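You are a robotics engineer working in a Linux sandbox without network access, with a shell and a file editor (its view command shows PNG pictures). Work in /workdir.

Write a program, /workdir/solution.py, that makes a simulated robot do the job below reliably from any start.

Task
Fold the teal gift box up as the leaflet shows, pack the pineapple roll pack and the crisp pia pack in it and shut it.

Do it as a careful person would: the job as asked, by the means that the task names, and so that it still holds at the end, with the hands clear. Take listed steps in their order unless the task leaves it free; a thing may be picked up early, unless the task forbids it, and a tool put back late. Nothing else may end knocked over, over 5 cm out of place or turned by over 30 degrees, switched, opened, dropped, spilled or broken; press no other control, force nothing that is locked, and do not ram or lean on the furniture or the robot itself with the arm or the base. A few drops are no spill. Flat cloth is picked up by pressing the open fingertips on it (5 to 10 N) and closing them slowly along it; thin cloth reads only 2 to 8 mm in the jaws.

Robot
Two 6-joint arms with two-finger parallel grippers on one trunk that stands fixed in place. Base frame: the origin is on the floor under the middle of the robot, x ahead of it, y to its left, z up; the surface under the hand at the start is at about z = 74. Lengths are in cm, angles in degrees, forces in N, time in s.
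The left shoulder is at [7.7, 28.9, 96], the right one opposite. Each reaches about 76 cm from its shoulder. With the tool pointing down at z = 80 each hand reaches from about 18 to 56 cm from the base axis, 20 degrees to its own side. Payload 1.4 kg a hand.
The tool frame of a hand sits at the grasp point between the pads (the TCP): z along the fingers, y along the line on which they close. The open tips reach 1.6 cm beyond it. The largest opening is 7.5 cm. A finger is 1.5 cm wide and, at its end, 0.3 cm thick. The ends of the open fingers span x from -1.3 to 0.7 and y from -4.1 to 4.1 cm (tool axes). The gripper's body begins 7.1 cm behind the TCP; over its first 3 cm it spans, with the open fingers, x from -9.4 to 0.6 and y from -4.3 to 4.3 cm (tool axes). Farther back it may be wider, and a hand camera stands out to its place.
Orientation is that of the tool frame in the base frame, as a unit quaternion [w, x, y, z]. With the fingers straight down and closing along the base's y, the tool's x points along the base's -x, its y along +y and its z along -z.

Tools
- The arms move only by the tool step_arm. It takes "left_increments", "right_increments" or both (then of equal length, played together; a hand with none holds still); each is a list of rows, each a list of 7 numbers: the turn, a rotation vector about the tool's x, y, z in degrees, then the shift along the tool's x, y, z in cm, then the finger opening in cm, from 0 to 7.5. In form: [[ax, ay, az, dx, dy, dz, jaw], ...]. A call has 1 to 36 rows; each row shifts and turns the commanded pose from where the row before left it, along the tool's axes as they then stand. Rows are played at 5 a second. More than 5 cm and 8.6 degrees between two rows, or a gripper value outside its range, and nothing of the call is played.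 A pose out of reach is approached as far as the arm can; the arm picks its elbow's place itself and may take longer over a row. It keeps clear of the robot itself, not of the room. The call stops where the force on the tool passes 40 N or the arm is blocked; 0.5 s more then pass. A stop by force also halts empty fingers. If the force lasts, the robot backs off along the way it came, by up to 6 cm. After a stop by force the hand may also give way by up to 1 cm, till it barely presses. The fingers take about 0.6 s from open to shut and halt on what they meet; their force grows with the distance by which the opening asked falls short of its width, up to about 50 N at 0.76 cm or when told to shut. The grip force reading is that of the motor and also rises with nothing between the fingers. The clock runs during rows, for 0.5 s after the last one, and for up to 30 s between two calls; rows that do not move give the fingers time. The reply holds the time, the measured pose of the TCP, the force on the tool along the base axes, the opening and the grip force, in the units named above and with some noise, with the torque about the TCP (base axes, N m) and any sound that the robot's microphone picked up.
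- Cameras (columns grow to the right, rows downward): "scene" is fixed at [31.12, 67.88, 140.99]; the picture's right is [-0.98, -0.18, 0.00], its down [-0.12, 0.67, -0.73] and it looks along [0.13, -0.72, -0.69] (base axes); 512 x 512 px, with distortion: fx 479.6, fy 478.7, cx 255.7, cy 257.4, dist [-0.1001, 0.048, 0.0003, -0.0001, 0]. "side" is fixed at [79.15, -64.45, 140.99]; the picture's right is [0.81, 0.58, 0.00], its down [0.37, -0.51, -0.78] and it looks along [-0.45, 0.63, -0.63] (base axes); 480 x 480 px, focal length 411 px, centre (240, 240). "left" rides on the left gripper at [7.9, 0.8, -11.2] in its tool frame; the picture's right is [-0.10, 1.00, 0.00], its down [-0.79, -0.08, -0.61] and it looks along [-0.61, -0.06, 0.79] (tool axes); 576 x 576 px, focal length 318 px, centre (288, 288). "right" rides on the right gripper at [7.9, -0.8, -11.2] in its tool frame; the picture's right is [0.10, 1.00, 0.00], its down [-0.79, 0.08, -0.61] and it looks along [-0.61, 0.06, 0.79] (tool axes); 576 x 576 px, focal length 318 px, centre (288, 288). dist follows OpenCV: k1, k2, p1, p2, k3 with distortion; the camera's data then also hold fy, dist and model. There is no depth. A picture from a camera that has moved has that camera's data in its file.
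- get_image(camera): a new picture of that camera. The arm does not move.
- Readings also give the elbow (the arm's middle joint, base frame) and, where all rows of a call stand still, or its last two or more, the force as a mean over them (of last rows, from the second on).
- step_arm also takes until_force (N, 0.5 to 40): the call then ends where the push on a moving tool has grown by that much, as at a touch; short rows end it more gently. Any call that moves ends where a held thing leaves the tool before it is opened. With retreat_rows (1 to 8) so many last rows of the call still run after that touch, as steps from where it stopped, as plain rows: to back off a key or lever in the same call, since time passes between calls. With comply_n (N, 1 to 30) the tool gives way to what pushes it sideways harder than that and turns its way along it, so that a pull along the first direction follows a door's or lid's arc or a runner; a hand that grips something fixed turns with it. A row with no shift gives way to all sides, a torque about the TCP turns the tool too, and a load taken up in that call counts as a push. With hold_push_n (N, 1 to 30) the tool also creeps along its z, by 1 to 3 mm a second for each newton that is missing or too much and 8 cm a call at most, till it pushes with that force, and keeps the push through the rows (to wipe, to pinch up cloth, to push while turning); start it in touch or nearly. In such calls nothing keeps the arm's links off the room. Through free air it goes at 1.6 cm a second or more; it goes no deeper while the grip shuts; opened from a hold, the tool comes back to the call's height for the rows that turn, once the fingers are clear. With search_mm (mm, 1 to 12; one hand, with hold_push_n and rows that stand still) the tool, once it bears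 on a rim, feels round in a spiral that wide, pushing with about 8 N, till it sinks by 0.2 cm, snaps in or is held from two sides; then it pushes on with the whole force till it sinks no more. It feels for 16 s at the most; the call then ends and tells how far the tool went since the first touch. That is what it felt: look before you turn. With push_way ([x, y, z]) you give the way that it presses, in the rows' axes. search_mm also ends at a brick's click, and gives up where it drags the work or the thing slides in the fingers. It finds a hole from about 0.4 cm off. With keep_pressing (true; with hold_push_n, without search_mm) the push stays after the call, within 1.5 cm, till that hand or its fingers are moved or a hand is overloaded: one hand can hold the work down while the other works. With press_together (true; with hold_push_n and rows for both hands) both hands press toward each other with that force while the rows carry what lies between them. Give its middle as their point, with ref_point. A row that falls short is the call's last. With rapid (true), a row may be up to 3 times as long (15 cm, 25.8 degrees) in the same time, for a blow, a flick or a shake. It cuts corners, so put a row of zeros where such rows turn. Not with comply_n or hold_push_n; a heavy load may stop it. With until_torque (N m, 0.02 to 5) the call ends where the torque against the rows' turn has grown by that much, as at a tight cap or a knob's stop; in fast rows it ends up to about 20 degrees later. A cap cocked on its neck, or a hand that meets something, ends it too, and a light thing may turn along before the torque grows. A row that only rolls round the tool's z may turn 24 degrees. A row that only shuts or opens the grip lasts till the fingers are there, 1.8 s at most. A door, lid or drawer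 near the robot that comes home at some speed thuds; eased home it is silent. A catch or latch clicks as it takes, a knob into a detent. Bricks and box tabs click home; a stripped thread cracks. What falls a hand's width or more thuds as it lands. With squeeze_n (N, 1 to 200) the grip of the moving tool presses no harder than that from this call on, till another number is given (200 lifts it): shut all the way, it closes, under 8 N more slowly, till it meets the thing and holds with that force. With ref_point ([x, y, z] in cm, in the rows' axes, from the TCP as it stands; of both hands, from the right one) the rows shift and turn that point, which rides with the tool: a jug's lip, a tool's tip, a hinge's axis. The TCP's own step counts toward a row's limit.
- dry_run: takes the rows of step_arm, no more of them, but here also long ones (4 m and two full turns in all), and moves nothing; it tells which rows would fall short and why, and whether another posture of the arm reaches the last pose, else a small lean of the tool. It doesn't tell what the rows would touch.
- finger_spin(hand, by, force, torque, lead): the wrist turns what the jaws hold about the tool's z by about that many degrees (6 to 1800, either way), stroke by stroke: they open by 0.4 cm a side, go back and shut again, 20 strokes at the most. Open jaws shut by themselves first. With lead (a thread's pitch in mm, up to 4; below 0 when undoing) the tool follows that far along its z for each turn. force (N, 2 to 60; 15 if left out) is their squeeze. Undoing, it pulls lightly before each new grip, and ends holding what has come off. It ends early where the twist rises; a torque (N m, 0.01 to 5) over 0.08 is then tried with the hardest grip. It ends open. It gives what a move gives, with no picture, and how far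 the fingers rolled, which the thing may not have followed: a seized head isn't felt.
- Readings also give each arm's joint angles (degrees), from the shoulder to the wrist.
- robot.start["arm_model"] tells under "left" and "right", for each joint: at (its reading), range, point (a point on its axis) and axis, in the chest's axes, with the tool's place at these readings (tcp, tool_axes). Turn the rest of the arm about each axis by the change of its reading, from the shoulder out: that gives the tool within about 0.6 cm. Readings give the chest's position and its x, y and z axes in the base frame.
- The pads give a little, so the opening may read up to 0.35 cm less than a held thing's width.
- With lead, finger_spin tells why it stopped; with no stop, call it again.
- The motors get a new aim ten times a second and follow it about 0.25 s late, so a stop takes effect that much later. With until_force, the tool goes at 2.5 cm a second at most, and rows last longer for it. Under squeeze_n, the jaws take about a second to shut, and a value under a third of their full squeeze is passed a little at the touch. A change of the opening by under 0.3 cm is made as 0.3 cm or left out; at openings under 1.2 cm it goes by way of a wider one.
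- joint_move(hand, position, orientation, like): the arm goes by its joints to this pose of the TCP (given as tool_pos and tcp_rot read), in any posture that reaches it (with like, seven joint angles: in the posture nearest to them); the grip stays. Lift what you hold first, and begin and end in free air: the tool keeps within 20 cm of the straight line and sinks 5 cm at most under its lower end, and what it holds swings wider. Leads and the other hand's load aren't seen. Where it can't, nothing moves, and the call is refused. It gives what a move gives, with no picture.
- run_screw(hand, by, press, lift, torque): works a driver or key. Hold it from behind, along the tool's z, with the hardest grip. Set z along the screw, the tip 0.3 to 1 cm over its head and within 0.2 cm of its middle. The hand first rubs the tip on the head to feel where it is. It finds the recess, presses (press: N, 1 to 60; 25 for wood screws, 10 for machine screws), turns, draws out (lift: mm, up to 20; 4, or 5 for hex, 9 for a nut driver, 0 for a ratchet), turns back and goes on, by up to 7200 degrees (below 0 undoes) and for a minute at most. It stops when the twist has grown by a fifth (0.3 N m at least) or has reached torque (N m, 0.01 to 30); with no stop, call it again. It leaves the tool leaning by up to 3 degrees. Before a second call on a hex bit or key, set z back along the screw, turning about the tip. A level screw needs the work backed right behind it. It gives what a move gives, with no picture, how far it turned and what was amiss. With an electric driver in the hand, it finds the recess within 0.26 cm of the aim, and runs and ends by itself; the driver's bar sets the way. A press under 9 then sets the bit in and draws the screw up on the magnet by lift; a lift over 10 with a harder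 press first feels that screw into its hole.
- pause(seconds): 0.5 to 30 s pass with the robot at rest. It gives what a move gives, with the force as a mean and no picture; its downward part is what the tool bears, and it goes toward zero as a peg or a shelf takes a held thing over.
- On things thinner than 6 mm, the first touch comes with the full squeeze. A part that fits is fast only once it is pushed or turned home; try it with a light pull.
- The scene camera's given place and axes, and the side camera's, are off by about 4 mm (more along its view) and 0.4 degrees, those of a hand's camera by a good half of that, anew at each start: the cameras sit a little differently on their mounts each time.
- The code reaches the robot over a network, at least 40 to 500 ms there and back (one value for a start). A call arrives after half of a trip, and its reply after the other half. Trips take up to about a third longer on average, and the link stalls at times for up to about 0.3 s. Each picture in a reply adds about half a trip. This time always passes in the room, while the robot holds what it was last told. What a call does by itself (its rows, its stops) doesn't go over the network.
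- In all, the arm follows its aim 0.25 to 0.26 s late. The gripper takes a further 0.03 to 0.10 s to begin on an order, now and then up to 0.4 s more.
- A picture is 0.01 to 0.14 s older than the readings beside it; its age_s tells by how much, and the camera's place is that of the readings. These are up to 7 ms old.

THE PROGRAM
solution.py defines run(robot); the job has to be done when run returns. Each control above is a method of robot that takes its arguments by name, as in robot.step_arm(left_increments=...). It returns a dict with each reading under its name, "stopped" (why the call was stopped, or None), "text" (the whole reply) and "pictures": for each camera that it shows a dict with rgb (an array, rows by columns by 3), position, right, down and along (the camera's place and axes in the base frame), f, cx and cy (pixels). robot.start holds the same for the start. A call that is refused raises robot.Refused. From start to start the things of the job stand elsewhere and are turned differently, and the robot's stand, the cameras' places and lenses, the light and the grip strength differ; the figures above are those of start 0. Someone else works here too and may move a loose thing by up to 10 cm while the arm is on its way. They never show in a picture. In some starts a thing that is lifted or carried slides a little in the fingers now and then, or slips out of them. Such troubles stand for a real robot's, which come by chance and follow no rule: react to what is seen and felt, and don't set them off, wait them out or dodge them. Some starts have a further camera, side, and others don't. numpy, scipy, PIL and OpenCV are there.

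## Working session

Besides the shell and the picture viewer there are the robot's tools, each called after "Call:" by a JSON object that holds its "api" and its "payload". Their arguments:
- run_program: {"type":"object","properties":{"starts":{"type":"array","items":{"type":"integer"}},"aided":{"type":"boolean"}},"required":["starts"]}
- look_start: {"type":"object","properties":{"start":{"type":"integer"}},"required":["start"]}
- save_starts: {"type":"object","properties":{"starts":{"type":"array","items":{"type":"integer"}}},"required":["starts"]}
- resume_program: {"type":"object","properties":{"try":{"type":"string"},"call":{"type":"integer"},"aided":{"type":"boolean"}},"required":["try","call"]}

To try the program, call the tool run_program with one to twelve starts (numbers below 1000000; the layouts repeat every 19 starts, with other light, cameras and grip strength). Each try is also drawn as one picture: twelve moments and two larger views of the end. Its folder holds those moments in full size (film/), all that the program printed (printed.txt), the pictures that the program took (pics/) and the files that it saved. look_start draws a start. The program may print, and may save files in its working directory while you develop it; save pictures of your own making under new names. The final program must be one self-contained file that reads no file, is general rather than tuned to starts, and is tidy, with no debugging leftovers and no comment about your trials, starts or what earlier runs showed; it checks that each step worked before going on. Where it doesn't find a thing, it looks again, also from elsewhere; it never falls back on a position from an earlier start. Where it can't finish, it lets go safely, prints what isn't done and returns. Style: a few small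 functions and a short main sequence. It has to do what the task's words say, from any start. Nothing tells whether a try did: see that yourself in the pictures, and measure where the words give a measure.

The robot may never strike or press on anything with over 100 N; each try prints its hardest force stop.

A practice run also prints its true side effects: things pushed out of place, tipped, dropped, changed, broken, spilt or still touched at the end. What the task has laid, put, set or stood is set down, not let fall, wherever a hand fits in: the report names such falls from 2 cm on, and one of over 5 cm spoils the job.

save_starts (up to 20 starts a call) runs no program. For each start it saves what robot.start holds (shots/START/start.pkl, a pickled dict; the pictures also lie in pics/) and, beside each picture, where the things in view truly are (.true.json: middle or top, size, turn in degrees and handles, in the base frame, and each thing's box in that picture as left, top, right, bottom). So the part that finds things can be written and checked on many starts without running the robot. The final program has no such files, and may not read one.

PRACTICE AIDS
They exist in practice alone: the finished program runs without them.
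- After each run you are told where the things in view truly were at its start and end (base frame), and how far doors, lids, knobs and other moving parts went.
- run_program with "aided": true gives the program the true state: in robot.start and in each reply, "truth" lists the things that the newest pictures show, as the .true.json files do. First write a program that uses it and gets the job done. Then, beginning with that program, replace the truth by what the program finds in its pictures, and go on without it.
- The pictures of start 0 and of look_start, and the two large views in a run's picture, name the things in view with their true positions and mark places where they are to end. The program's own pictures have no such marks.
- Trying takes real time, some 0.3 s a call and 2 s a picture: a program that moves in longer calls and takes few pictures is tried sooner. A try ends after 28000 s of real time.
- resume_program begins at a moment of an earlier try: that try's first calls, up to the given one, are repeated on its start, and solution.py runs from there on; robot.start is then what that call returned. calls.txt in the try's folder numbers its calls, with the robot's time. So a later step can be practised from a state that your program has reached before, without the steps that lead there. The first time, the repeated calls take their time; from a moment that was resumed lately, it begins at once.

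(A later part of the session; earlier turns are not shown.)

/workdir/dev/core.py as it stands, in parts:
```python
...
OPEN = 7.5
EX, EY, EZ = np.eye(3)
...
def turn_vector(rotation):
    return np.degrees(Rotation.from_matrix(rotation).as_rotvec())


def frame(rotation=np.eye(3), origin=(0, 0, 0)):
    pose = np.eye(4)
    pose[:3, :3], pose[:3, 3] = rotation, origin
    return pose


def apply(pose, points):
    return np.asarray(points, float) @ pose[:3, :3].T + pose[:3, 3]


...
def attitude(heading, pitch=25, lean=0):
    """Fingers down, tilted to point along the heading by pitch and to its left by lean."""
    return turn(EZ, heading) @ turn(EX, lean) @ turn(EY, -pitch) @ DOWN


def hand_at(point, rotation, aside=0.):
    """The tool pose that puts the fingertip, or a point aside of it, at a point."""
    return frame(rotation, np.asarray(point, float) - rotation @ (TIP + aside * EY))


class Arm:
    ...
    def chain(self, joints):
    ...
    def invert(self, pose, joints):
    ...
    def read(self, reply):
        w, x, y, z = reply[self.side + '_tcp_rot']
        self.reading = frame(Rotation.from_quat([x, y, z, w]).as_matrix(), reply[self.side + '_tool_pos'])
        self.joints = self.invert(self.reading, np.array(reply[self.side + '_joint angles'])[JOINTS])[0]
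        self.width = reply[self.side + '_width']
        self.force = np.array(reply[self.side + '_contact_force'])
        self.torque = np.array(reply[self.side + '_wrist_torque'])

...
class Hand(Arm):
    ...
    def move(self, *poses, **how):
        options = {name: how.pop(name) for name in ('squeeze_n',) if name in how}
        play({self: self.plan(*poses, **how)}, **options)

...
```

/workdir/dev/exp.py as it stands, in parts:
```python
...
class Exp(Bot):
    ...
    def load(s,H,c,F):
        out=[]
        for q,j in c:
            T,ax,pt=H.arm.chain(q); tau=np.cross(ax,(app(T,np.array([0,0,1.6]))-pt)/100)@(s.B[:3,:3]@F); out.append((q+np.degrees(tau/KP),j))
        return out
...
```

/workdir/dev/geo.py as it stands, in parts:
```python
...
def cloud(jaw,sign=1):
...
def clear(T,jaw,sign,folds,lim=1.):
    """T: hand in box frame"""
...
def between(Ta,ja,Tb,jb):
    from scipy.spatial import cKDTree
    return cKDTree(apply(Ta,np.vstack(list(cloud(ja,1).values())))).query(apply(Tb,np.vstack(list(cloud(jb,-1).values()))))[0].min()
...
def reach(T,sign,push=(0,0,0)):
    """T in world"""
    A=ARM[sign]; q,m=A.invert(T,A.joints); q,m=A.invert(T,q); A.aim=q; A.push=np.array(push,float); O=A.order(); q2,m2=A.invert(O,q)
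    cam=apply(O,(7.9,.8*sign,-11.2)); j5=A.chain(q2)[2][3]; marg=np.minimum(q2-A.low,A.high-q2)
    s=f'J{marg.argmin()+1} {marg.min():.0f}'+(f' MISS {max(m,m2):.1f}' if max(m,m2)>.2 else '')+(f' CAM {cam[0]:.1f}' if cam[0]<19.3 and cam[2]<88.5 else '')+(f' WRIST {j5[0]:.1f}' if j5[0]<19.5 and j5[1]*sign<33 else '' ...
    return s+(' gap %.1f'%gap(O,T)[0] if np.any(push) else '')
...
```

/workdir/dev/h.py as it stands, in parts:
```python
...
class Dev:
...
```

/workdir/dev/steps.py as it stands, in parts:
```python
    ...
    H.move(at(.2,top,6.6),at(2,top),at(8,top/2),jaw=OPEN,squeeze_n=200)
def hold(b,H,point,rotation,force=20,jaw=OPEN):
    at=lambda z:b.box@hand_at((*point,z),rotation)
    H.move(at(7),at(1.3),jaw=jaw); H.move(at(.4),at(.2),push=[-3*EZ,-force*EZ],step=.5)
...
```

Call:
{"api": "resume_program", "payload": {"try": "041_start0", "call": 43, "aided": true}}

```text
start 0: the program crashed; ended at 80 s after 3 calls; force stops 0; side effects: gift mailer is still touched; picture: runs/043_start0/film.png
truly, at the start (base frame, cm): teal gift box middle [40.6, -2.6, 74.1], turned -77.0 degrees; pineapple roll pack middle [43.1, 26.3, 74.9], turned -55.0 degrees; teal gift box inside top [41.0, -2.5, 74.3], turned -77.0 degrees; crisp pia pack middle [38.5, -33.0, 74.9], turned 35.0 degrees; teal gift box right front ear middle [34.4, -14.9, 74.1], turned to -0.0 degrees (shut 90.0, open 0.0); teal gift box left front ear middle [29.7, 5.8, 74.1], turned to -0.0 degrees (shut 90.0, open 0.0); teal gift box left wall top middle [37.3, 11.8, 74.1], turned to 0.0 degrees (shut 90.0, open 0.0); teal gift box right outer wall middle [43.1, -13.7, 74.1], turned to -0.0 degrees (shut 90.0, open 0.0); teal gift box left outer wall middle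 [38.1, 8.5, 74.1], turned to -0.0 degrees (shut 90.0, open 0.0); teal gift box left inner wall middle [36.6, 15.0, 74.1], turned to 0.0 degrees (shut 90.0, open 0.0); teal gift box right wall top middle [43.9, -17.0, 74.1], turned to 0.0 degrees (shut 90.0, open 0.0); teal gift box right inner wall middle [44.6, -20.3, 74.1], turned to 0.0 degrees (shut 90.0, open 0.0); teal gift box front wall middle [31.9, -4.6, 74.1], turned to 0.0 degrees (shut 90.0, open 0.0); teal gift box right back ear middle [51.6, -11.0, 74.1], turned to 0.0 degrees (shut 90.0, open 0.0); teal gift box left back ear middle [46.9, 9.7, 74.1], turned to 0.0 degrees (shut 90.0, open 0.0); teal gift box back wall middle [49.4, -0.6, 74.1], turned to -0.0 degrees (shut 90.0, open 0.0)
truly, at the end (base frame, cm): teal gift box middle [39.3, -0.4, 74.1], turned -88.0 degrees; pineapple roll pack middle [43.2, 26.3, 74.9], turned -54.0 degrees; teal gift box inside top [39.7, -0.3, 74.3], turned -88.0 degrees; crisp pia pack middle [38.5, -33.0, 74.9], turned 35.0 degrees; teal gift box front wall middle [30.4, -0.6, 74.2], turned to 0.0 degrees (shut 90.0, open 0.0); teal gift box right front ear middle [30.8, -11.2, 74.2], turned to 0.0 degrees (shut 90.0, open 0.0); teal gift box left front ear middle [30.1, 10.0, 74.2], turned to 0.0 degrees (shut 90.0, open 0.0); teal gift box right outer wall middle [39.6, -11.7, 74.2], turned to 0.0 degrees (shut 90.0, open 0.0); teal gift box left outer wall middle [38.9, 11.0, 74.2], turned to 0.0 degrees (shut 90.0, open 0.0); teal gift box back wall middle [47.6, -0.1, 76.0], turned to 37.6 degrees (shut 90.0, open 0.0); teal gift box left lid wing middle [53.7, 9.4, 82.2], turned to 25.2 degrees (shut 90.0, open 0.0); teal gift box left inner wall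 middle [38.7, 17.8, 74.2], turned to 0.0 degrees (shut 90.0, open 0.0); teal gift box left back ear middle [47.1, 10.5, 75.9], turned to 0.1 degrees (shut 90.0, open 0.0); teal gift box right wall top middle [39.7, -15.1, 74.2], turned to 0.0 degrees (shut 90.0, open 0.0); teal gift box left wall top middle [38.8, 14.4, 74.2], turned to 0.0 degrees (shut 90.0, open 0.0); teal gift box right back ear middle [47.8, -10.7, 75.9], turned to 0.0 degrees (shut 90.0, open 0.0)
truly, parts that move: teal gift box right front ear turns from 90 (shut) to 0 (open) degrees: -0 at the start, -0 to -0 on the way, 0 at the end; teal gift box left front ear turns from 90 (shut) to 0 (open) degrees: -0 at the start, -0 to -0 on the way, 0 at the end; teal gift box left wall top turns from 90 (shut) to 0 (open) degrees: 0 at the start, 0 to 0 on the way, 0 at the end; teal gift box right outer wall turns from 90 (shut) to 0 (open) degrees: -0 at the start, -0 to -0 on the way, 0 at the end; teal gift box left outer wall turns from 90 (shut) to 0 (open) degrees: -0 at the start, -0 to -0 on the way, 0 at the end; teal gift box left inner wall turns from 90 (shut) to 0 (open) degrees: 0 at the start, 0 to 0 on the way, 0 at the end; teal gift box right wall top turns from 90 (shut) to 0 (open) degrees: 0 at the start, 0 to 0 on the way, 0 at the end; teal gift box right inner wall turns from 90 (shut) to 0 (open) degrees: 0 at the start, 0 to 0 on the way, 0 at the end
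resume 75.3 75.3
#44  ([39.3, -0.3, 74.1], 2.0, 0) B=38 LW=25
Traceback (most recent call last):
  File "solution.py", line 5, in run
    back_wall2(b)
    ~~~~~~~~~~^^^
  File "/workdir/dev/steps.py", line 65, in back_wall2
    hold(b,R,(-4,-1),attitude(60,25,-52),11,jaw=0); b.see('held %s'%b.where(R))
    ~~~~^^^^^^^^^^^^^^^^^^^^^^^^^^^^^^^^^^^^^^^^^^
  File "/workdir/dev/steps.py", line 27, in hold
    H.move(at(7),at(1.3),jaw=jaw); H.move(at(.4),at(.2),push=[-3*EZ,-force*EZ],step=.5)
                                   ~~~~~~^^^^^^^^^^^^^^^^^^^^^^^^^^^^^^^^^^^^^^^^^^^^^^
  File "/workdir/dev/core.py", line 168, in move
    play({self: self.plan(*poses, **how)}, **options)
    ~~~~^^^^^^^^^^^^^^^^^^^^^^^^^^^^^^^^^^^^^^^^^^^^^
  File "/workdir/dev/core.py", line 202, in play
    raise Trouble(reply['stopped'] or next(line for line in reply['text'].split('\n') if 'short' in line))
core.Trouble: right hand out of reach, approached as far as the arm can: row 3 (row 3: the arm would meet the robot's body; short by 2.4 cm and 4.0 degrees)
```

```bash
cd /workdir/dev; cat > /tmp/d.py <<'E'
from geo import *
B=frame(origin=(39.3,0,74))
for tip,att in [((-4.3,-6),(-20,25,55)),((-4.3,-6),(-25,18,55)),((-4.3,-5.5),(-35,10,55)),((-4.3,-5),(-45,5,55)),((-4.3,-4),(-50,5,55))]:
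    T=hand_at((*tip,.2),attitude(*att)); w=next((w for w in range(122,150,3) if any(k in clear(T,0,-1,{'back':w,'lid':3},.25) for k in('wing','lid','tuck','back'))),150)
    print(tip,att,reach(B@T,-1,(2,2,-12)),'free to',w,clear(T,0,-1,{'back':w,'lid':3},.3))
E
./py /tmp/d.py
```

```text
(-4.3, -6) (-20, 25, 55) J4 13 CAM 19.0 gap 6.3 free to 134 body/right wing 0.2
(-4.3, -6) (-25, 18, 55) J3 18 gap 6.0 free to 134 body/right wing 0.0
(-4.3, -5.5) (-35, 10, 55) J3 18 gap 6.2 free to 134 body/right wing 0.0
(-4.3, -5) (-45, 5, 55) J3 17 gap 6.6 free to 137 body/right wing -0.0
(-4.3, -4) (-50, 5, 55) J3 17 gap 7.1 free to 137 body/right wing -0.1
```

```bash
cd /workdir; python3 - <<'E'
s=open('dev/steps.py').read()
s=s.replace("hold(b,R,(-4,-1),attitude(60,25,-52),11,jaw=0)","hold(b,R,(-4.2,-4.6),attitude(-44,6,55),12,jaw=0,tilt=(2,2))")
s=s.replace("def hold(b,H,point,rotation,force=20,jaw=OPEN):","def hold(b,H,point,rotation,force=20,jaw=OPEN,tilt=(0,0)):").replace("push=[-3*EZ,-force*EZ],step=.5)\ndef release","push=[-3*EZ,(*tilt,-force)],step=.5)\ndef release")
open('dev/steps.py','w').write(s)
E
grep -n "tilt" dev/steps.py | cut -c1-150
```

```text
25:def hold(b,H,point,rotation,force=20,jaw=OPEN,tilt=(0,0)):
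27:    H.move(at(7),at(1.3),jaw=jaw); H.move(at(.4),at(.2),push=[-3*EZ,(*tilt,-force)],step=.5)
65:    hold(b,R,(-4.2,-4.6),attitude(-44,6,55),12,jaw=0,tilt=(2,2)); b.see('held %s'%b.where(R))
```

Call:
{"api": "resume_program", "payload": {"try": "041_start0", "call": 43, "aided": true}}

```text
start 0: the program ran to its end; ended at 93 s after 15 calls; force stops 0; side effects: none; picture: runs/044_start0/film.png
truly, at the start (base frame, cm): teal gift box middle [40.6, -2.6, 74.1], turned -77.0 degrees; pineapple roll pack middle [43.1, 26.3, 74.9], turned -55.0 degrees; teal gift box inside top [41.0, -2.5, 74.3], turned -77.0 degrees; crisp pia pack middle [38.5, -33.0, 74.9], turned 35.0 degrees; teal gift box right front ear middle [34.4, -14.9, 74.1], turned to -0.0 degrees (shut 90.0, open 0.0); teal gift box left front ear middle [29.7, 5.8, 74.1], turned to -0.0 degrees (shut 90.0, open 0.0); teal gift box left wall top middle [37.3, 11.8, 74.1], turned to 0.0 degrees (shut 90.0, open 0.0); teal gift box right outer wall middle [43.1, -13.7, 74.1], turned to -0.0 degrees (shut 90.0, open 0.0); teal gift box left outer wall middle [38.1, 8.5, 74.1], turned to -0.0 degrees (shut 90.0, open 0.0); teal gift box left inner wall middle [36.6, 15.0, 74.1], turned to 0.0 degrees (shut 90.0, open 0.0); teal gift box right wall top middle [43.9, -17.0, 74.1], turned to 0.0 degrees (shut 90.0, open 0.0); teal gift box right inner wall middle [44.6, -20.3, 74.1], turned to 0.0 degrees (shut 90.0, open 0.0); teal gift box front wall middle [31.9, -4.6, 74.1], turned to 0.0 degrees (shut 90.0, open 0.0); teal gift box right back ear middle [51.6, -11.0, 74.1], turned to 0.0 degrees (shut 90.0, open 0.0); teal gift box left back ear middle [46.9, 9.7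, 74.1], turned to 0.0 degrees (shut 90.0, open 0.0); teal gift box back wall middle [49.4, -0.6, 74.1], turned to -0.0 degrees (shut 90.0, open 0.0)
truly, at the end (base frame, cm): teal gift box middle [40.2, -1.1, 74.1], turned -96.0 degrees; pineapple roll pack middle [43.2, 26.3, 74.9], turned -53.0 degrees; teal gift box inside top [40.6, -1.2, 74.3], turned -96.0 degrees; crisp pia pack middle [38.5, -33.0, 74.9], turned 35.0 degrees; teal gift box left back ear middle [47.9, 8.7, 77.0], turned to -1.3 degrees (shut 90.0, open 0.0); teal gift box left lid wing middle [49.0, 7.2, 86.0], turned to 25.3 degrees (shut 90.0, open 0.0); teal gift box right front ear middle [30.3, -10.8, 74.2], turned to 0.6 degrees (shut 90.0, open 0.0); teal gift box front wall middle [31.3, -0.2, 74.2], turned to 0.7 degrees (shut 90.0, open 0.0); teal gift box right outer wall middle [39.0, -12.5, 74.2], turned to 0.0 degrees (shut 90.0, open 0.0); teal gift box left inner wall middle [42.0, 16.9, 74.2], turned to -0.0 degrees (shut 90.0, open 0.0); teal gift box right wall top middle [38.7, -15.8, 74.2], turned to 0.0 degrees (shut 90.0, open 0.0); teal gift box left wall top middle [41.7, 13.6, 74.2], turned to -0.0 degrees (shut 90.0, open 0.0); teal gift box right back ear middle [45.7, -12.4, 77.0], turned to -1.3 degrees (shut 90.0, open 0.0); teal gift box back wall middle [46.8, -1.8, 77.1], turned to 75.6 degrees (shut 90.0, open 0.0); teal gift box left outer wall middle [41.3, 10.2, 74.2], turned to 0.2 degrees (shut 90.0, open 0.0); teal gift box right lid wing middle [48.2, -11.5, 85.7], turned to -5.5 degrees (shut 90.0, open 0.0)
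truly, parts that move: teal gift box right front ear turns from 90 (shut) to 0 (open) degrees: -0 at the start, -0 to 0.6 on the way, 0.6 at the end; teal gift box left front ear turns from 90 (shut) to 0 (open) degrees: -0 at the start, -0 to -0 on the way, 0 at the end; teal gift box left wall top turns from 90 (shut) to 0 (open) degrees: 0 at the start, 0 to 0 on the way, -0 at the end; teal gift box right outer wall turns from 90 (shut) to 0 (open) degrees: -0 at the start, -0 to 0.6 on the way, 0 at the end; teal gift box left outer wall turns from 90 (shut) to 0 (open) degrees: -0 at the start, -0 to 0.2 on the way, 0.2 at the end; teal gift box left inner wall turns from 90 (shut) to 0 (open) degrees: 0 at the start, 0 to 0 on the way, -0 at the end; teal gift box right wall top turns from 90 (shut) to 0 (open) degrees: 0 at the start, 0 to 0 on the way, 0 at the end; teal gift box right inner wall turns from 90 (shut) to 0 (open) degrees: 0 at the start, 0 to 0 on the way, 0 at the end
resume 75.3 75.3
#44  ([39.3, -0.3, 74.1], 2.0, 0) B=38 LW=25
#47 held [-4.31 -4.51  0.08] ([39.3, -0.3, 74.1], 2.0, 0) B=38 LW=25
#49 100 [-0.55  0.06 -0.57] ([40.5, -1.3, 74.1], -8.0, 0) B=116 lid=2 LW=25
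#50 143 [ 1.03 -0.25  0.75] ([40.5, -1.3, 74.1], -8.0, 0) B=137 LBe=-4 RBe=-4 LW=25 RW=-12
#53 settled [ 0.27 -0.04  0.23] [ 0.65  0.8   0.69  4.59  1.91 -1.07] ([40.4, -1.2, 74.1], -7.0, 0) B=142 LBe=-15 RBe=-15 lid=-3 LW=25 RW=-19
#56 done ([40.3, -1.1, 74.1], -6.0, 0) B=76 LW=25
#58 free ([40.2, -1.1, 74.1], -6.0, 0) B=76 LW=25 RW=-6
```

```bash
cd /workdir
cat > solution.py <<'E'
import sys; sys.path.insert(0,'/workdir/dev')
from h import *; from steps import *; import geo
def run(robot):
    b=Dev(robot); L,R=b.hands; rng=np.random.default_rng(0); out=[]
    R.move(frame(attitude(60,20),(36,-28,90)),step=4,jaw=0)
    for att,jaw in (((-90,35,0),7.5),((-20,20,-50),0),((-60,10,20),3)):
        L.move(hand_at((40,6,84),attitude(*att)),jaw=jaw); n=0
        while n<70:
            T=hand_at((rng.uniform(32,48),rng.uniform(-12,4),rng.uniform(80,90)),attitude(rng.uniform(-10,110),rng.uniform(0,50),rng.uniform(-40,50)))
            q,miss=R.invert(T,R.aim)
            if miss>.05 or R.chain(q)[2][3][0]<22 or apply(T,(7.9,-.8,-11.2))[0]<20: continue
            d=geo.between(L.reading,jaw,T,0)
            if not .5<d<8: continue
            S=R.sent; row=[*turn_vector(S[:3,:3].T@T[:3,:3]),*((T[:3,3]-S[:3,3])@S[:3,:3]),0]
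            t=robot.dry_run(right_increments=[[float(x) for x in row]])['text']; n+=1
            out.append((L.reading,jaw,T,d,t,L.chain(L.joints)[2],R.chain(q)[2]))
    pickle.dump(out,open('dry.pkl','wb'))
E
```

```text
(no output)
```

Call:
{"api": "run_program", "payload": {"starts": [0], "aided": true}}

```text
start 0: the program ran to its end; ended at 32 s after 214 calls; force stops 0; side effects: none; picture: runs/045_start0/film.png
truly, at the start (base frame, cm): teal gift box middle [40.6, -2.6, 74.1], turned -77.0 degrees; pineapple roll pack middle [43.1, 26.3, 74.9], turned -55.0 degrees; teal gift box inside top [41.0, -2.5, 74.3], turned -77.0 degrees; crisp pia pack middle [38.5, -33.0, 74.9], turned 35.0 degrees; teal gift box right front ear middle [34.4, -14.9, 74.1], turned to -0.0 degrees (shut 90.0, open 0.0); teal gift box left front ear middle [29.7, 5.8, 74.1], turned to -0.0 degrees (shut 90.0, open 0.0); teal gift box left wall top middle [37.3, 11.8, 74.1], turned to 0.0 degrees (shut 90.0, open 0.0); teal gift box right outer wall middle [43.1, -13.7, 74.1], turned to -0.0 degrees (shut 90.0, open 0.0); teal gift box left outer wall middle [38.1, 8.5, 74.1], turned to -0.0 degrees (shut 90.0, open 0.0); teal gift box left inner wall middle [36.6, 15.0, 74.1], turned to 0.0 degrees (shut 90.0, open 0.0); teal gift box right wall top middle [43.9, -17.0, 74.1], turned to 0.0 degrees (shut 90.0, open 0.0); teal gift box right inner wall middle [44.6, -20.3, 74.1], turned to 0.0 degrees (shut 90.0, open 0.0); teal gift box front wall middle [31.9, -4.6, 74.1], turned to 0.0 degrees (shut 90.0, open 0.0); teal gift box right back ear middle [51.6, -11.0, 74.1], turned to 0.0 degrees (shut 90.0, open 0.0); teal gift box left back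 ear middle [46.9, 9.7, 74.1], turned to 0.0 degrees (shut 90.0, open 0.0); teal gift box back wall middle [49.4, -0.6, 74.1], turned to -0.0 degrees (shut 90.0, open 0.0)
truly, at the end (base frame, cm): teal gift box middle [40.6, -2.6, 74.1], turned -77.0 degrees; pineapple roll pack middle [43.1, 26.3, 74.9], turned -55.0 degrees; teal gift box inside top [41.0, -2.5, 74.3], turned -77.0 degrees; crisp pia pack middle [38.5, -33.0, 74.9], turned 35.0 degrees; teal gift box left outer wall middle [38.1, 8.5, 74.1], turned to -0.0 degrees (shut 90.0, open 0.0); teal gift box left wall top middle [37.3, 11.8, 74.1], turned to 0.0 degrees (shut 90.0, open 0.0); teal gift box left back ear middle [46.9, 9.7, 74.1], turned to 0.0 degrees (shut 90.0, open 0.0); teal gift box left front ear middle [29.7, 5.8, 74.1], turned to -0.0 degrees (shut 90.0, open 0.0); teal gift box left inner wall middle [36.6, 15.0, 74.1], turned to 0.0 degrees (shut 90.0, open 0.0); teal gift box back wall middle [49.4, -0.6, 74.1], turned to -0.0 degrees (shut 90.0, open 0.0); teal gift box front wall middle [31.9, -4.6, 74.1], turned to 0.0 degrees (shut 90.0, open 0.0); teal gift box right inner wall middle [44.6, -20.3, 74.1], turned to 0.0 degrees (shut 90.0, open 0.0); teal gift box left lid wing middle [55.9, 10.6, 74.1], turned to 0.0 degrees (shut 90.0, open 0.0); teal gift box right front ear middle [34.4, -14.9, 74.1], turned to -0.0 degrees (shut 90.0, open 0.0); teal gift box right wall top middle [43.9, -17.0, 74.1], turned to 0.0 degrees (shut 90.0, open 0.0); teal gift box lid middle [57.9, 1.3, 74.1], turned to -0.0 degrees (shut 90.0, open 0.0)
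truly, parts that move: teal gift box right front ear turns from 90 (shut) to 0 (open) degrees: -0 at the start, -0 to -0 on the way, -0 at the end; teal gift box left front ear turns from 90 (shut) to 0 (open) degrees: -0 at the start, -0 to -0 on the way, -0 at the end; teal gift box left wall top turns from 90 (shut) to 0 (open) degrees: 0 at the start, 0 to 0 on the way, 0 at the end; teal gift box right outer wall turns from 90 (shut) to 0 (open) degrees: -0 at the start, -0 to -0 on the way, -0 at the end; teal gift box left outer wall turns from 90 (shut) to 0 (open) degrees: -0 at the start, -0 to -0 on the way, -0 at the end; teal gift box left inner wall turns from 90 (shut) to 0 (open) degrees: 0 at the start, 0 to 0 on the way, 0 at the end; teal gift box right wall top turns from 90 (shut) to 0 (open) degrees: 0 at the start, 0 to 0 on the way, 0 at the end; teal gift box right inner wall turns from 90 (shut) to 0 (open) degrees: 0 at the start, 0 to 0 on the way, 0 at the end
```

```bash
cd /workdir; cat > /tmp/d.py <<'E'
from geo import *; import glob
from scipy.spatial import cKDTree
D=pickle.load(open(glob.glob('/workdir/runs/045*/dry.pkl')[0],'rb'))
G={}
for A,j,T,d,t,_,_ in D:
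    a,b=cloud(j,1),cloud(0,-1)
    m={(p,q):cKDTree(apply(A,a[p])).query(apply(T,b[q]))[0].min() for p in a for q in b}
    k=min(m,key=m.get); k=tuple(sorted(x.replace('tip','finger') for x in k))
    G.setdefault(k,[]).append((round(float(d),1),'other arm' in t))
for k,v in G.items(): print(k,'ok',sorted(d for d,x in v if not x)[:8],'bad',sorted(d for d,x in v if x)[-8:])
E
dev/py /tmp/d.py
```

```text
('finger', 'finger') ok [0.7, 1.3, 1.4, 1.4, 1.6, 1.7, 2.9, 3.2] bad []
('body', 'finger') ok [0.5, 0.7, 0.7, 0.7, 0.8, 1.2, 1.2, 1.4] bad [0.5, 1.0, 1.1, 1.1, 3.6, 4.2, 4.5]
('body', 'body') ok [1.1, 1.1, 1.2, 1.3, 1.4, 1.4, 1.5, 1.5] bad [0.6, 0.6, 0.8, 1.6, 1.7, 2.0, 2.5]
('body', 'motor') ok [1.8, 3.6, 5.0] bad [0.9, 1.1, 1.7, 1.9, 5.0]
('cam', 'finger') ok [4.1] bad []
('body', 'cam') ok [2.9] bad []
```

```bash
cd /workdir; cat dev/core.py
```

```text
import cv2
import numpy as np
from scipy.spatial.transform import Rotation

TABLE = 74.0
JOINTS = [0, 1, 3, 4, 5, 6]
STICTION = np.array([.42, .95, .88, .9, .7, .75])
SAG = np.array([0, -.15, -.17, 0, 0, 0])
STIFFNESS = np.array([75, 75, 75, 11, 10, 10.])
DOWN = np.diag([-1., 1, -1])
TIP = np.array([.6, 0, 1.3])
OPEN = 7.5
EX, EY, EZ = np.eye(3)


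class Trouble(Exception):
    """A step cannot be carried on."""


def turn(axis, degrees):
    return cv2.Rodrigues(np.radians(degrees) * np.asarray(axis, float))[0]


def turn_vector(rotation):
    return np.degrees(Rotation.from_matrix(rotation).as_rotvec())


def frame(rotation=np.eye(3), origin=(0, 0, 0)):
    pose = np.eye(4)
    pose[:3, :3], pose[:3, 3] = rotation, origin
    return pose


def apply(pose, points):
    return np.asarray(points, float) @ pose[:3, :3].T + pose[:3, 3]


def gap(a, b):
    """Distance and angle between two poses."""
    cosine = (np.trace(a[:3, :3].T @ b[:3, :3]) - 1) / 2
    return np.linalg.norm(a[:3, 3] - b[:3, 3]), np.degrees(np.arccos(np.clip(cosine, -1, 1)))


def blend(a, b, share):
    twist = turn_vector(a[:3, :3].T @ b[:3, :3])
    return frame(a[:3, :3] @ turn(twist, share), a[:3, 3] + share * (b[:3, 3] - a[:3, 3]))


def attitude(heading, pitch=25, lean=0):
    """Fingers down, tilted to point along the heading by pitch and to its left by lean."""
    return turn(EZ, heading) @ turn(EX, lean) @ turn(EY, -pitch) @ DOWN


def hand_at(point, rotation, aside=0.):
    """The tool pose that puts the fingertip, or a point aside of it, at a point."""
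    return frame(rotation, np.asarray(point, float) - rotation @ (TIP + aside * EY))


class Arm:
    """Kinematics of one arm, its calibration and what it was last told."""

    def __init__(self, start, side, model):
        chest = np.array(start['chest position'])
        self.side = side
        self.zero = np.array(model['at'])[JOINTS]
        self.low, self.high = (np.array(model['range'])[JOINTS] + [3, -3]).T
        self.low[2] = 22
        self.pivots = np.array(model['point'])[JOINTS] + chest
        axes = np.array(model['axis'])[JOINTS]
        self.axes = axes / np.linalg.norm(axes, axis=1)[:, None]
        self.home = frame(Rotation.from_matrix(np.array(model['tool_axes']).T).as_matrix(), model['tcp'] + chest)
        self.error = np.zeros(9)
        self.jaw = OPEN
        self.read(start)
        self.rebase()

    def chain(self, joints):
        link, axes, pivots = np.eye(4), [], []
        for axis, pivot, angle in zip(self.axes, self.pivots, joints - self.zero):
            axes.append(link[:3, :3] @ axis)
            pivots.append(apply(link, pivot))
            rotation = turn(axis, angle)
            link = link @ frame(rotation, pivot - rotation @ pivot)
        return link @ self.home, np.array(axes), np.array(pivots)

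    def invert(self, pose, joints):
        for _ in range(40):
            now, axes, pivots = self.chain(joints)
            miss = np.r_[pose[:3, 3] - now[:3, 3], 15 * np.radians(turn_vector(pose[:3, :3] @ now[:3, :3].T))]
            if np.linalg.norm(miss) < .01:
                break
            slope = np.r_[np.cross(axes, now[:3, 3] - pivots).T, 15 * axes.T]
            change = np.degrees(np.linalg.solve(slope.T @ slope + .3 * np.eye(6), slope.T @ miss))
            joints = np.clip(joints + change * min(1, 25 / np.abs(change).max()), self.low, self.high)
        return joints, np.linalg.norm(miss)

    def true_pose(self, joints=None, error=None):
        error = self.error if error is None else error
        return frame(origin=error[6:9]) @ self.chain((self.joints if joints is None else joints) + error[:6])[0]

    def solve(self, pose, near):
        joints, miss = self.invert(frame(origin=-self.error[6:9]) @ pose, near + self.error[:6])
        if miss > .3:
            raise Trouble(f'the {self.side} hand cannot reach {np.round(pose[:3, 3])}')
        return joints - self.error[:6]

    def read(self, reply):
        w, x, y, z = reply[self.side + '_tcp_rot']
        self.reading = frame(Rotation.from_quat([x, y, z, w]).as_matrix(), reply[self.side + '_tool_pos'])
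        self.joints = self.invert(self.reading, np.array(reply[self.side + '_joint angles'])[JOINTS])[0]
        self.width = reply[self.side + '_width']
        self.force = np.array(reply[self.side + '_contact_force'])
        self.torque = np.array(reply[self.side + '_wrist_torque'])

    def rebase(self):
        """Carry on from where the arm stands."""
        self.sent, self.aim, self.goal = self.reading, self.joints, self.true_pose()
        self.drag, self.trim, self.push = np.zeros(6), np.zeros(6), np.zeros(3)

    def order(self):
        """The pose to command so that the soft joints come to their aim against friction and load."""
        pose, axes, pivots = self.chain(self.aim)
        torque = np.cross(axes, (apply(pose, TIP) - pivots) / 100) @ self.push
        return self.chain(self.aim + self.drag + self.trim + SAG + np.degrees(torque / STIFFNESS))[0]

    def rows(self):
        """Rows from the last commanded pose to the present order."""
        start, end = self.sent, self.order()
        distance, angle = gap(start, end)
        count = int(max(distance / 4.8, angle / 8.3)) + 1
        twist, shift = turn_vector(start[:3, :3].T @ end[:3, :3]) / count, (end[:3, 3] - start[:3, 3]) / count
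        self.sent = end
        return [[*twist.tolist(), *(shift @ start[:3, :3] @ turn(twist, i)).tolist(), float(self.jaw)]
                for i in range(count)]

    def tip(self, aside=0.):
        return apply(self.true_pose(), TIP + aside * EY)


class Hand(Arm):
    """An arm that moves."""

    def __init__(self, robot, side, model=None):
        super().__init__(robot.start, side, model or robot.start['arm_model'][side])
        self.robot, self.heard = robot, ''
        self.sign = 1 if side == 'left' else -1

    def plan(self, *poses, jaw=None, push=(0, 0, 0), step=3., swing=7., rest=1):
        """Rows through the poses; push is the force to exert, one for all poses or one for each."""
        pushes = np.broadcast_to(np.asarray(push, float), (len(poses), 3))
        way, aim, goal, force = [], self.aim, self.goal, self.push
        for pose, wanted in zip(poses, pushes):
            distance, angle = gap(goal, pose)
            count = int(max(distance / step, angle / swing, np.linalg.norm(wanted - force) / 9)) + 1
            for share in np.arange(1, count + 1) / count:
                aim = self.solve(blend(goal, pose, share), aim)
                way.append((aim, force + share * (wanted - force)))
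            goal, force = pose, wanted
        self.goal, self.jaw, rows = goal, self.jaw if jaw is None else jaw, []
        for aim, self.push in way:
            self.drag = np.clip(self.drag + 10 * (aim - self.aim), -STICTION, STICTION)
            self.aim, self.trim = aim, self.trim * .7
            rows += self.rows()
        return rows + rest * self.rows()

    def move(self, *poses, **how):
        options = {name: how.pop(name) for name in ('squeeze_n',) if name in how}
        play({self: self.plan(*poses, **how)}, **options)

    def settle(self, within=.15, tries=3, limit=2.):
        """Correct what friction and load have left of the way to the goal."""
        for _ in range(tries):
            if np.linalg.norm(self.tip() - apply(self.goal, TIP)) < within:
                break
            miss = self.aim - self.joints
            off = np.abs(miss) > [.08, .1, .1, .2, .2, .3]
            onward = miss * self.drag > .5 * np.abs(miss) * STICTION
            self.trim = np.clip(self.trim + off * miss * np.where(onward, 1, .4), -limit * 20 / STIFFNESS ** .6, limit * 20 / STIFFNESS ** .6)
            self.drag = np.where(off, np.sign(miss) * STICTION, self.drag)
            play({self: self.rows() + self.rows()})

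    def grip(self, jaw, squeeze=200, rest=4):
        self.jaw = jaw
        play({self: self.rows() + (rest - 1) * self.rows()}, squeeze_n=squeeze)


def play(plans, **options):
    """Play the rows of one hand or of both together."""
    length = max(map(len, plans.values()))
    plans = {hand: rows + (length - len(rows)) * [[0.] * 6 + [float(hand.jaw)]] for hand, rows in plans.items()}
    robot = next(iter(plans)).robot
    for first in range(0, length, 36):
        reply = robot.step_arm(**{hand.side + '_increments': rows[first:first + 36] for hand, rows in plans.items()},
                               **options)
        held_up = reply['stopped'] or 'short' in reply['text']
        for hand in plans:
            hand.read(reply)
            hand.heard += reply['text']
            if held_up:
                hand.rebase()
        if held_up:
            raise Trouble(reply['stopped'] or next(line for line in reply['text'].split('\n') if 'short' in line))
```

```bash
cd /workdir; cat dev/steps.py; cat dev/model.py
```

```text
from core import *
UP=lambda h: frame(origin=(0,0,h))
def rest_pose(H): return frame(attitude(-H.sign*20,10),(30,H.sign*30,TABLE+21))
def withdraw(H):
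    H.move(UP(max(TABLE+16-H.goal[2,3],0))@H.goal, rest_pose(H), step=4)
def shift_blank(b,goal):
    def peg(H,box,y,z): return hand_at(apply(box,(12.3+.4*(y-9),H.sign*y,z)),attitude(-H.sign*90,30,H.sign*40))
    play({H:H.plan(peg(H,b.box,11,7),peg(H,b.box,11,1.2),jaw=0) for H in b.hands})
    play({H:H.plan(peg(H,b.box,11,.1),step=.5,push=-3*EZ) for H in b.hands})
    print([b.err(H) for H in b.hands])
    d,a=gap(b.box,goal); n=int(max(d/1.,a/3))+2
    play({H:H.plan(peg(H,b.box,8.7,.1),*[peg(H,blend(b.box,goal,s),8.7,.1) for s in np.arange(1,n+1)/n],push=-3*EZ) for H in b.hands})
    print([b.err(H) for H in b.hands])
    for H in b.hands: H.settle(.3,2)
    print([b.err(H) for H in b.hands])
    play({H:H.plan(peg(H,goal,10.5,.3),peg(H,goal,10.5,7)) for H in b.hands})
def pry(b,H,edge,out,heading,pitch=15,top=30):
    out=np.array([*out,0.]); s=np.sign(turn(EZ,heading)@EY@out); foot=np.array([*edge,.3])+out*(.7-OPEN)
    def at(z,lift,width=OPEN): return b.box@hand_at(foot+z*EZ,attitude(heading,pitch,s*lift),-s*width/2)
    H.move(at(6,-1.5),at(1.2,-1.5),jaw=OPEN,squeeze_n=200); H.settle()
    H.move(at(.1,-1.5),at(0,-1.5),push=[-3*EZ,-25*EZ],step=.5); e=b.err(H)
    H.move(at(0,1.5,6.8),push=-25*EZ,jaw=0,swing=.5,squeeze_n=4); w=H.width
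    H.move(at(0,top,6.7),push=-25*EZ,swing=3,squeeze_n=5); b.state('pry err %s w %.2f %.2f'%(e,w,H.width))
    H.move(at(.2,top,6.6),at(2,top),at(8,top/2),jaw=OPEN,squeeze_n=200)
def hold(b,H,point,rotation,force=20,jaw=OPEN,tilt=(0,0)):
    at=lambda z:b.box@hand_at((*point,z),rotation)
    H.move(at(7),at(1.3),jaw=jaw); H.move(at(.4),at(.2),push=[-3*EZ,(*tilt,-force)],step=.5)
def release(H,up=7): H.move(UP(.3)@H.goal,UP(up)@H.goal)
def crease(length,angle): return .022*length*min(angle,.37*angle+8.2)
def sweep(b,H,hinge,out,width,length,rotation,end,r=None,pre=11):
    """hinge on the table"""
    r=r or width-1.2; out=np.array([*out,0.]); o=np.array([*hinge,.15]); Rb=b.box[:3,:3]
    def along(a): return np.cos(np.radians(a))*out+np.sin(np.radians(a))*EZ
    def at(a,r): return b.box@hand_at(o+r*along(a)-.55*along(a+90),rotation)
    low=lambda r,z:b.box@hand_at(o+r*out+(z-.15)*EZ,rotation)
    H.move(low(width+1.2,7),low(width+1.2,1.2),jaw=0); H.move(low(width+1,.3),step=.5); H.settle()
    H.move(low(r,.3),step=.5); b.state('under %s'%b.err(H))
    A=np.linspace(15,end,15)
    H.move(*[at(a,r) for a in A],push=[Rb@along(a+90)*crease(length,a)/r for a in A]); b.state('swept %s'%b.err(H))
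    H.settle(); b.state('settled %s'%b.err(H))
    return at
def lid_frame(wall,lid):
    """lid frame in box frame: origin at lid hinge, x along the lid"""
    return frame(turn(EY,-wall),(5.85,0,.15))@frame(turn(EY,-lid),(6.1,0,0))
def back_at(b,w,d,y,pitch=0,lean=55,off=.55): return b.box@hand_at(apply(lid_frame(w,0),(d,y,-off)),attitude(0,pitch,-lean))
def back_force(b,w,d,side=0): return b.box[:3,:3]@(turn(EY,-w)@EZ*(crease(16,w)+9*np.cos(np.radians(w)))/(6.1+d)-side*EY)
def back_wall1(b):
    L,R=b.hands
    def at(w,y,d=3.8,off=.25,lid=0): return b.box@hand_at(apply(lid_frame(w,lid),(d,y,-off)),attitude(0,max(10-w/5,0),-55))
    hold(b,R,(-2.2,-4),attitude(75,30),15,jaw=6.5); b.see('held')
    L.move(UP(7)@at(0,13.2,4.3,-.15),UP(1)@at(0,13.2,4.3,-.15),jaw=0); L.move(at(0,13,4.3,-.25),step=.5); L.settle()
    L.move(at(0,11,4.3,-.25),at(0,9.8,4.3,-1),at(0,8.5,4,-.7),at(0,7.2,3.8,-.3),push=-2*EY,step=.5); b.state('under %s'%b.err(L))
    for W in ([8,15,22],[32,42,55],[68,80,92]):
        L.move(*[at(w,6.8,lid=w/7) for w in W],push=[back_force(b,w,3.8,2) for w in W],step=1); b.state('%s %s'%(W[-1],b.err(L)))
    L.settle(.6,1); b.state('settled %s %s'%(b.err(L),L.trim))
    L.move(at(75,6.8),at(55,7),at(38,7.3),at(36,10,3.8,1),at(36,14,3.8,1)); b.see('back')
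    release(R)
def bulldoze(b,H,goal):
    at=lambda box,x,z:box@hand_at((x,0,z),attitude(0,25))
    H.move(at(b.box,3,7),at(b.box,4.5,1.5),jaw=OPEN); H.move(at(b.box,4.8,.4),step=.5,push=-2*EZ)
    H.move(at(b.box,6,.4),at(goal,6,.4),step=1,push=[(1,0,-2),(2,0,-2)]); H.settle(.4,1); b.see('pushed %s'%b.err(H))
    H.move(at(goal,6,1),at(goal,6,2),at(goal,4,8),step=1); b.see()
def back_wall2(b):
    L,R=b.hands; at=lambda *a:back_at(b,*a)
    hold(b,R,(-4.2,-4.6),attitude(-44,6,55),12,jaw=0,tilt=(2,2)); b.see('held %s'%b.where(R))
    L.move(at(38,3,14,5,55,3),at(38,2.5,4.8,5,55,3))
    for way in ([(48,2.5,3),(60,2.5,0),(72,2.3,0),(85,2,0),(100,1.3,0)],[(115,.3,0),(130,-.5,0),(143,-.7,0)]):
        L.move(*[at(w,d,4.8,p,52) for w,d,p in way],push=[back_force(b,w,d) for w,d,p in way]); b.state('%s %s'%(way[-1][0],b.err(L)))
    L.settle(.2); b.state('settled %s %s'%(b.err(L),L.trim)); b.snap('side')
    L.move(*[at(w,0,4.8,0,52) for w in (125,105,85,70)],at(65,1,4.8,0,52,2.5),at(65,2,14,0,52,2.5)); b.see('done')
    R.move(UP(.3)@R.goal,UP(6)@R.goal); b.see('free',snap=True)
from core import *

CARD = .3


def mirrored(half):
    return half + [(x, -y) for x, y in half[::-1]]


def blank_panels():
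    """Each panel of the flat blank: its parent, its crease (a point and an axis) and its outline."""
    ear = [(6.15, 8), (6.15, 13.4), (10, 13.4), (11.55, 10.7), (11.65, 8)]
    panels = {
        'base': (None, (0, 0), EX, mirrored([(-5.85, 8.25), (5.85, 8.25)])),
        'front': ('base', (-5.85, 0), EY, mirrored([(-10.85, .3), (-11.3, .9), (-11.85, 1), (-11.85, 8), (-5.85, 8)])),
        'back': ('base', (5.85, 0), -EY, mirrored([(5.85, 8), (11.95, 8)])),
        'lid': ('back', (11.95, 0), -EY, mirrored([(11.95, 7.2), (23.4, 7.2)])),
        'tuck': ('lid', (23.4, 0), -EY, mirrored([(23.4, 6.7), (26.8, 6.7), (27.9, 6.4), (28.55, 5.6), (28.8, 4.7)]))}
    for side, sign in ('left', 1), ('right', -1):
        for name, parent, outline in (
                ('front ear', 'front', [(-x, y) for x, y in ear[::-1]]),
                ('back ear', 'back', ear),
                ('wing', 'lid', [(12, 7.2), (12.6, 8.8), (13.5, 10), (15, 11.3), (16.8, 12.35), (20.6, 12.35), (22.7, 7.2)]),
                ('outer', 'base', [(-5.85, 8.25), (-5.85, 14.35), (5.85, 14.35), (5.85, 8.25)]),
                ('top', f'{side} outer', [(-5.6, 14.35), (-5.6, 15.1), (5.6, 15.1), (5.6, 14.35)]),
                ('inner', f'{side} top', [(-5.4, 15.1), (-5.25, 20.9), (5.25, 20.9), (5.4, 15.1)])):
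            outline = [(x, sign * y) for x, y in outline][::sign]
            panels[f'{side} {name}'] = (parent, outline[0], sign * EX, outline)
    return panels


PANELS = blank_panels()


def panel_pose(name, folds):
    """Where a panel of the flat blank goes in the box's frame when the creases stand at these angles."""
    parent, point, axis, _ = PANELS[name]
    if parent is None:
        return np.eye(4)
    pivot, rotation = np.array([*point, CARD / 2]), turn(axis, folds.get(name, 0))
    return panel_pose(parent, folds) @ frame(rotation, pivot - rotation @ pivot)
```

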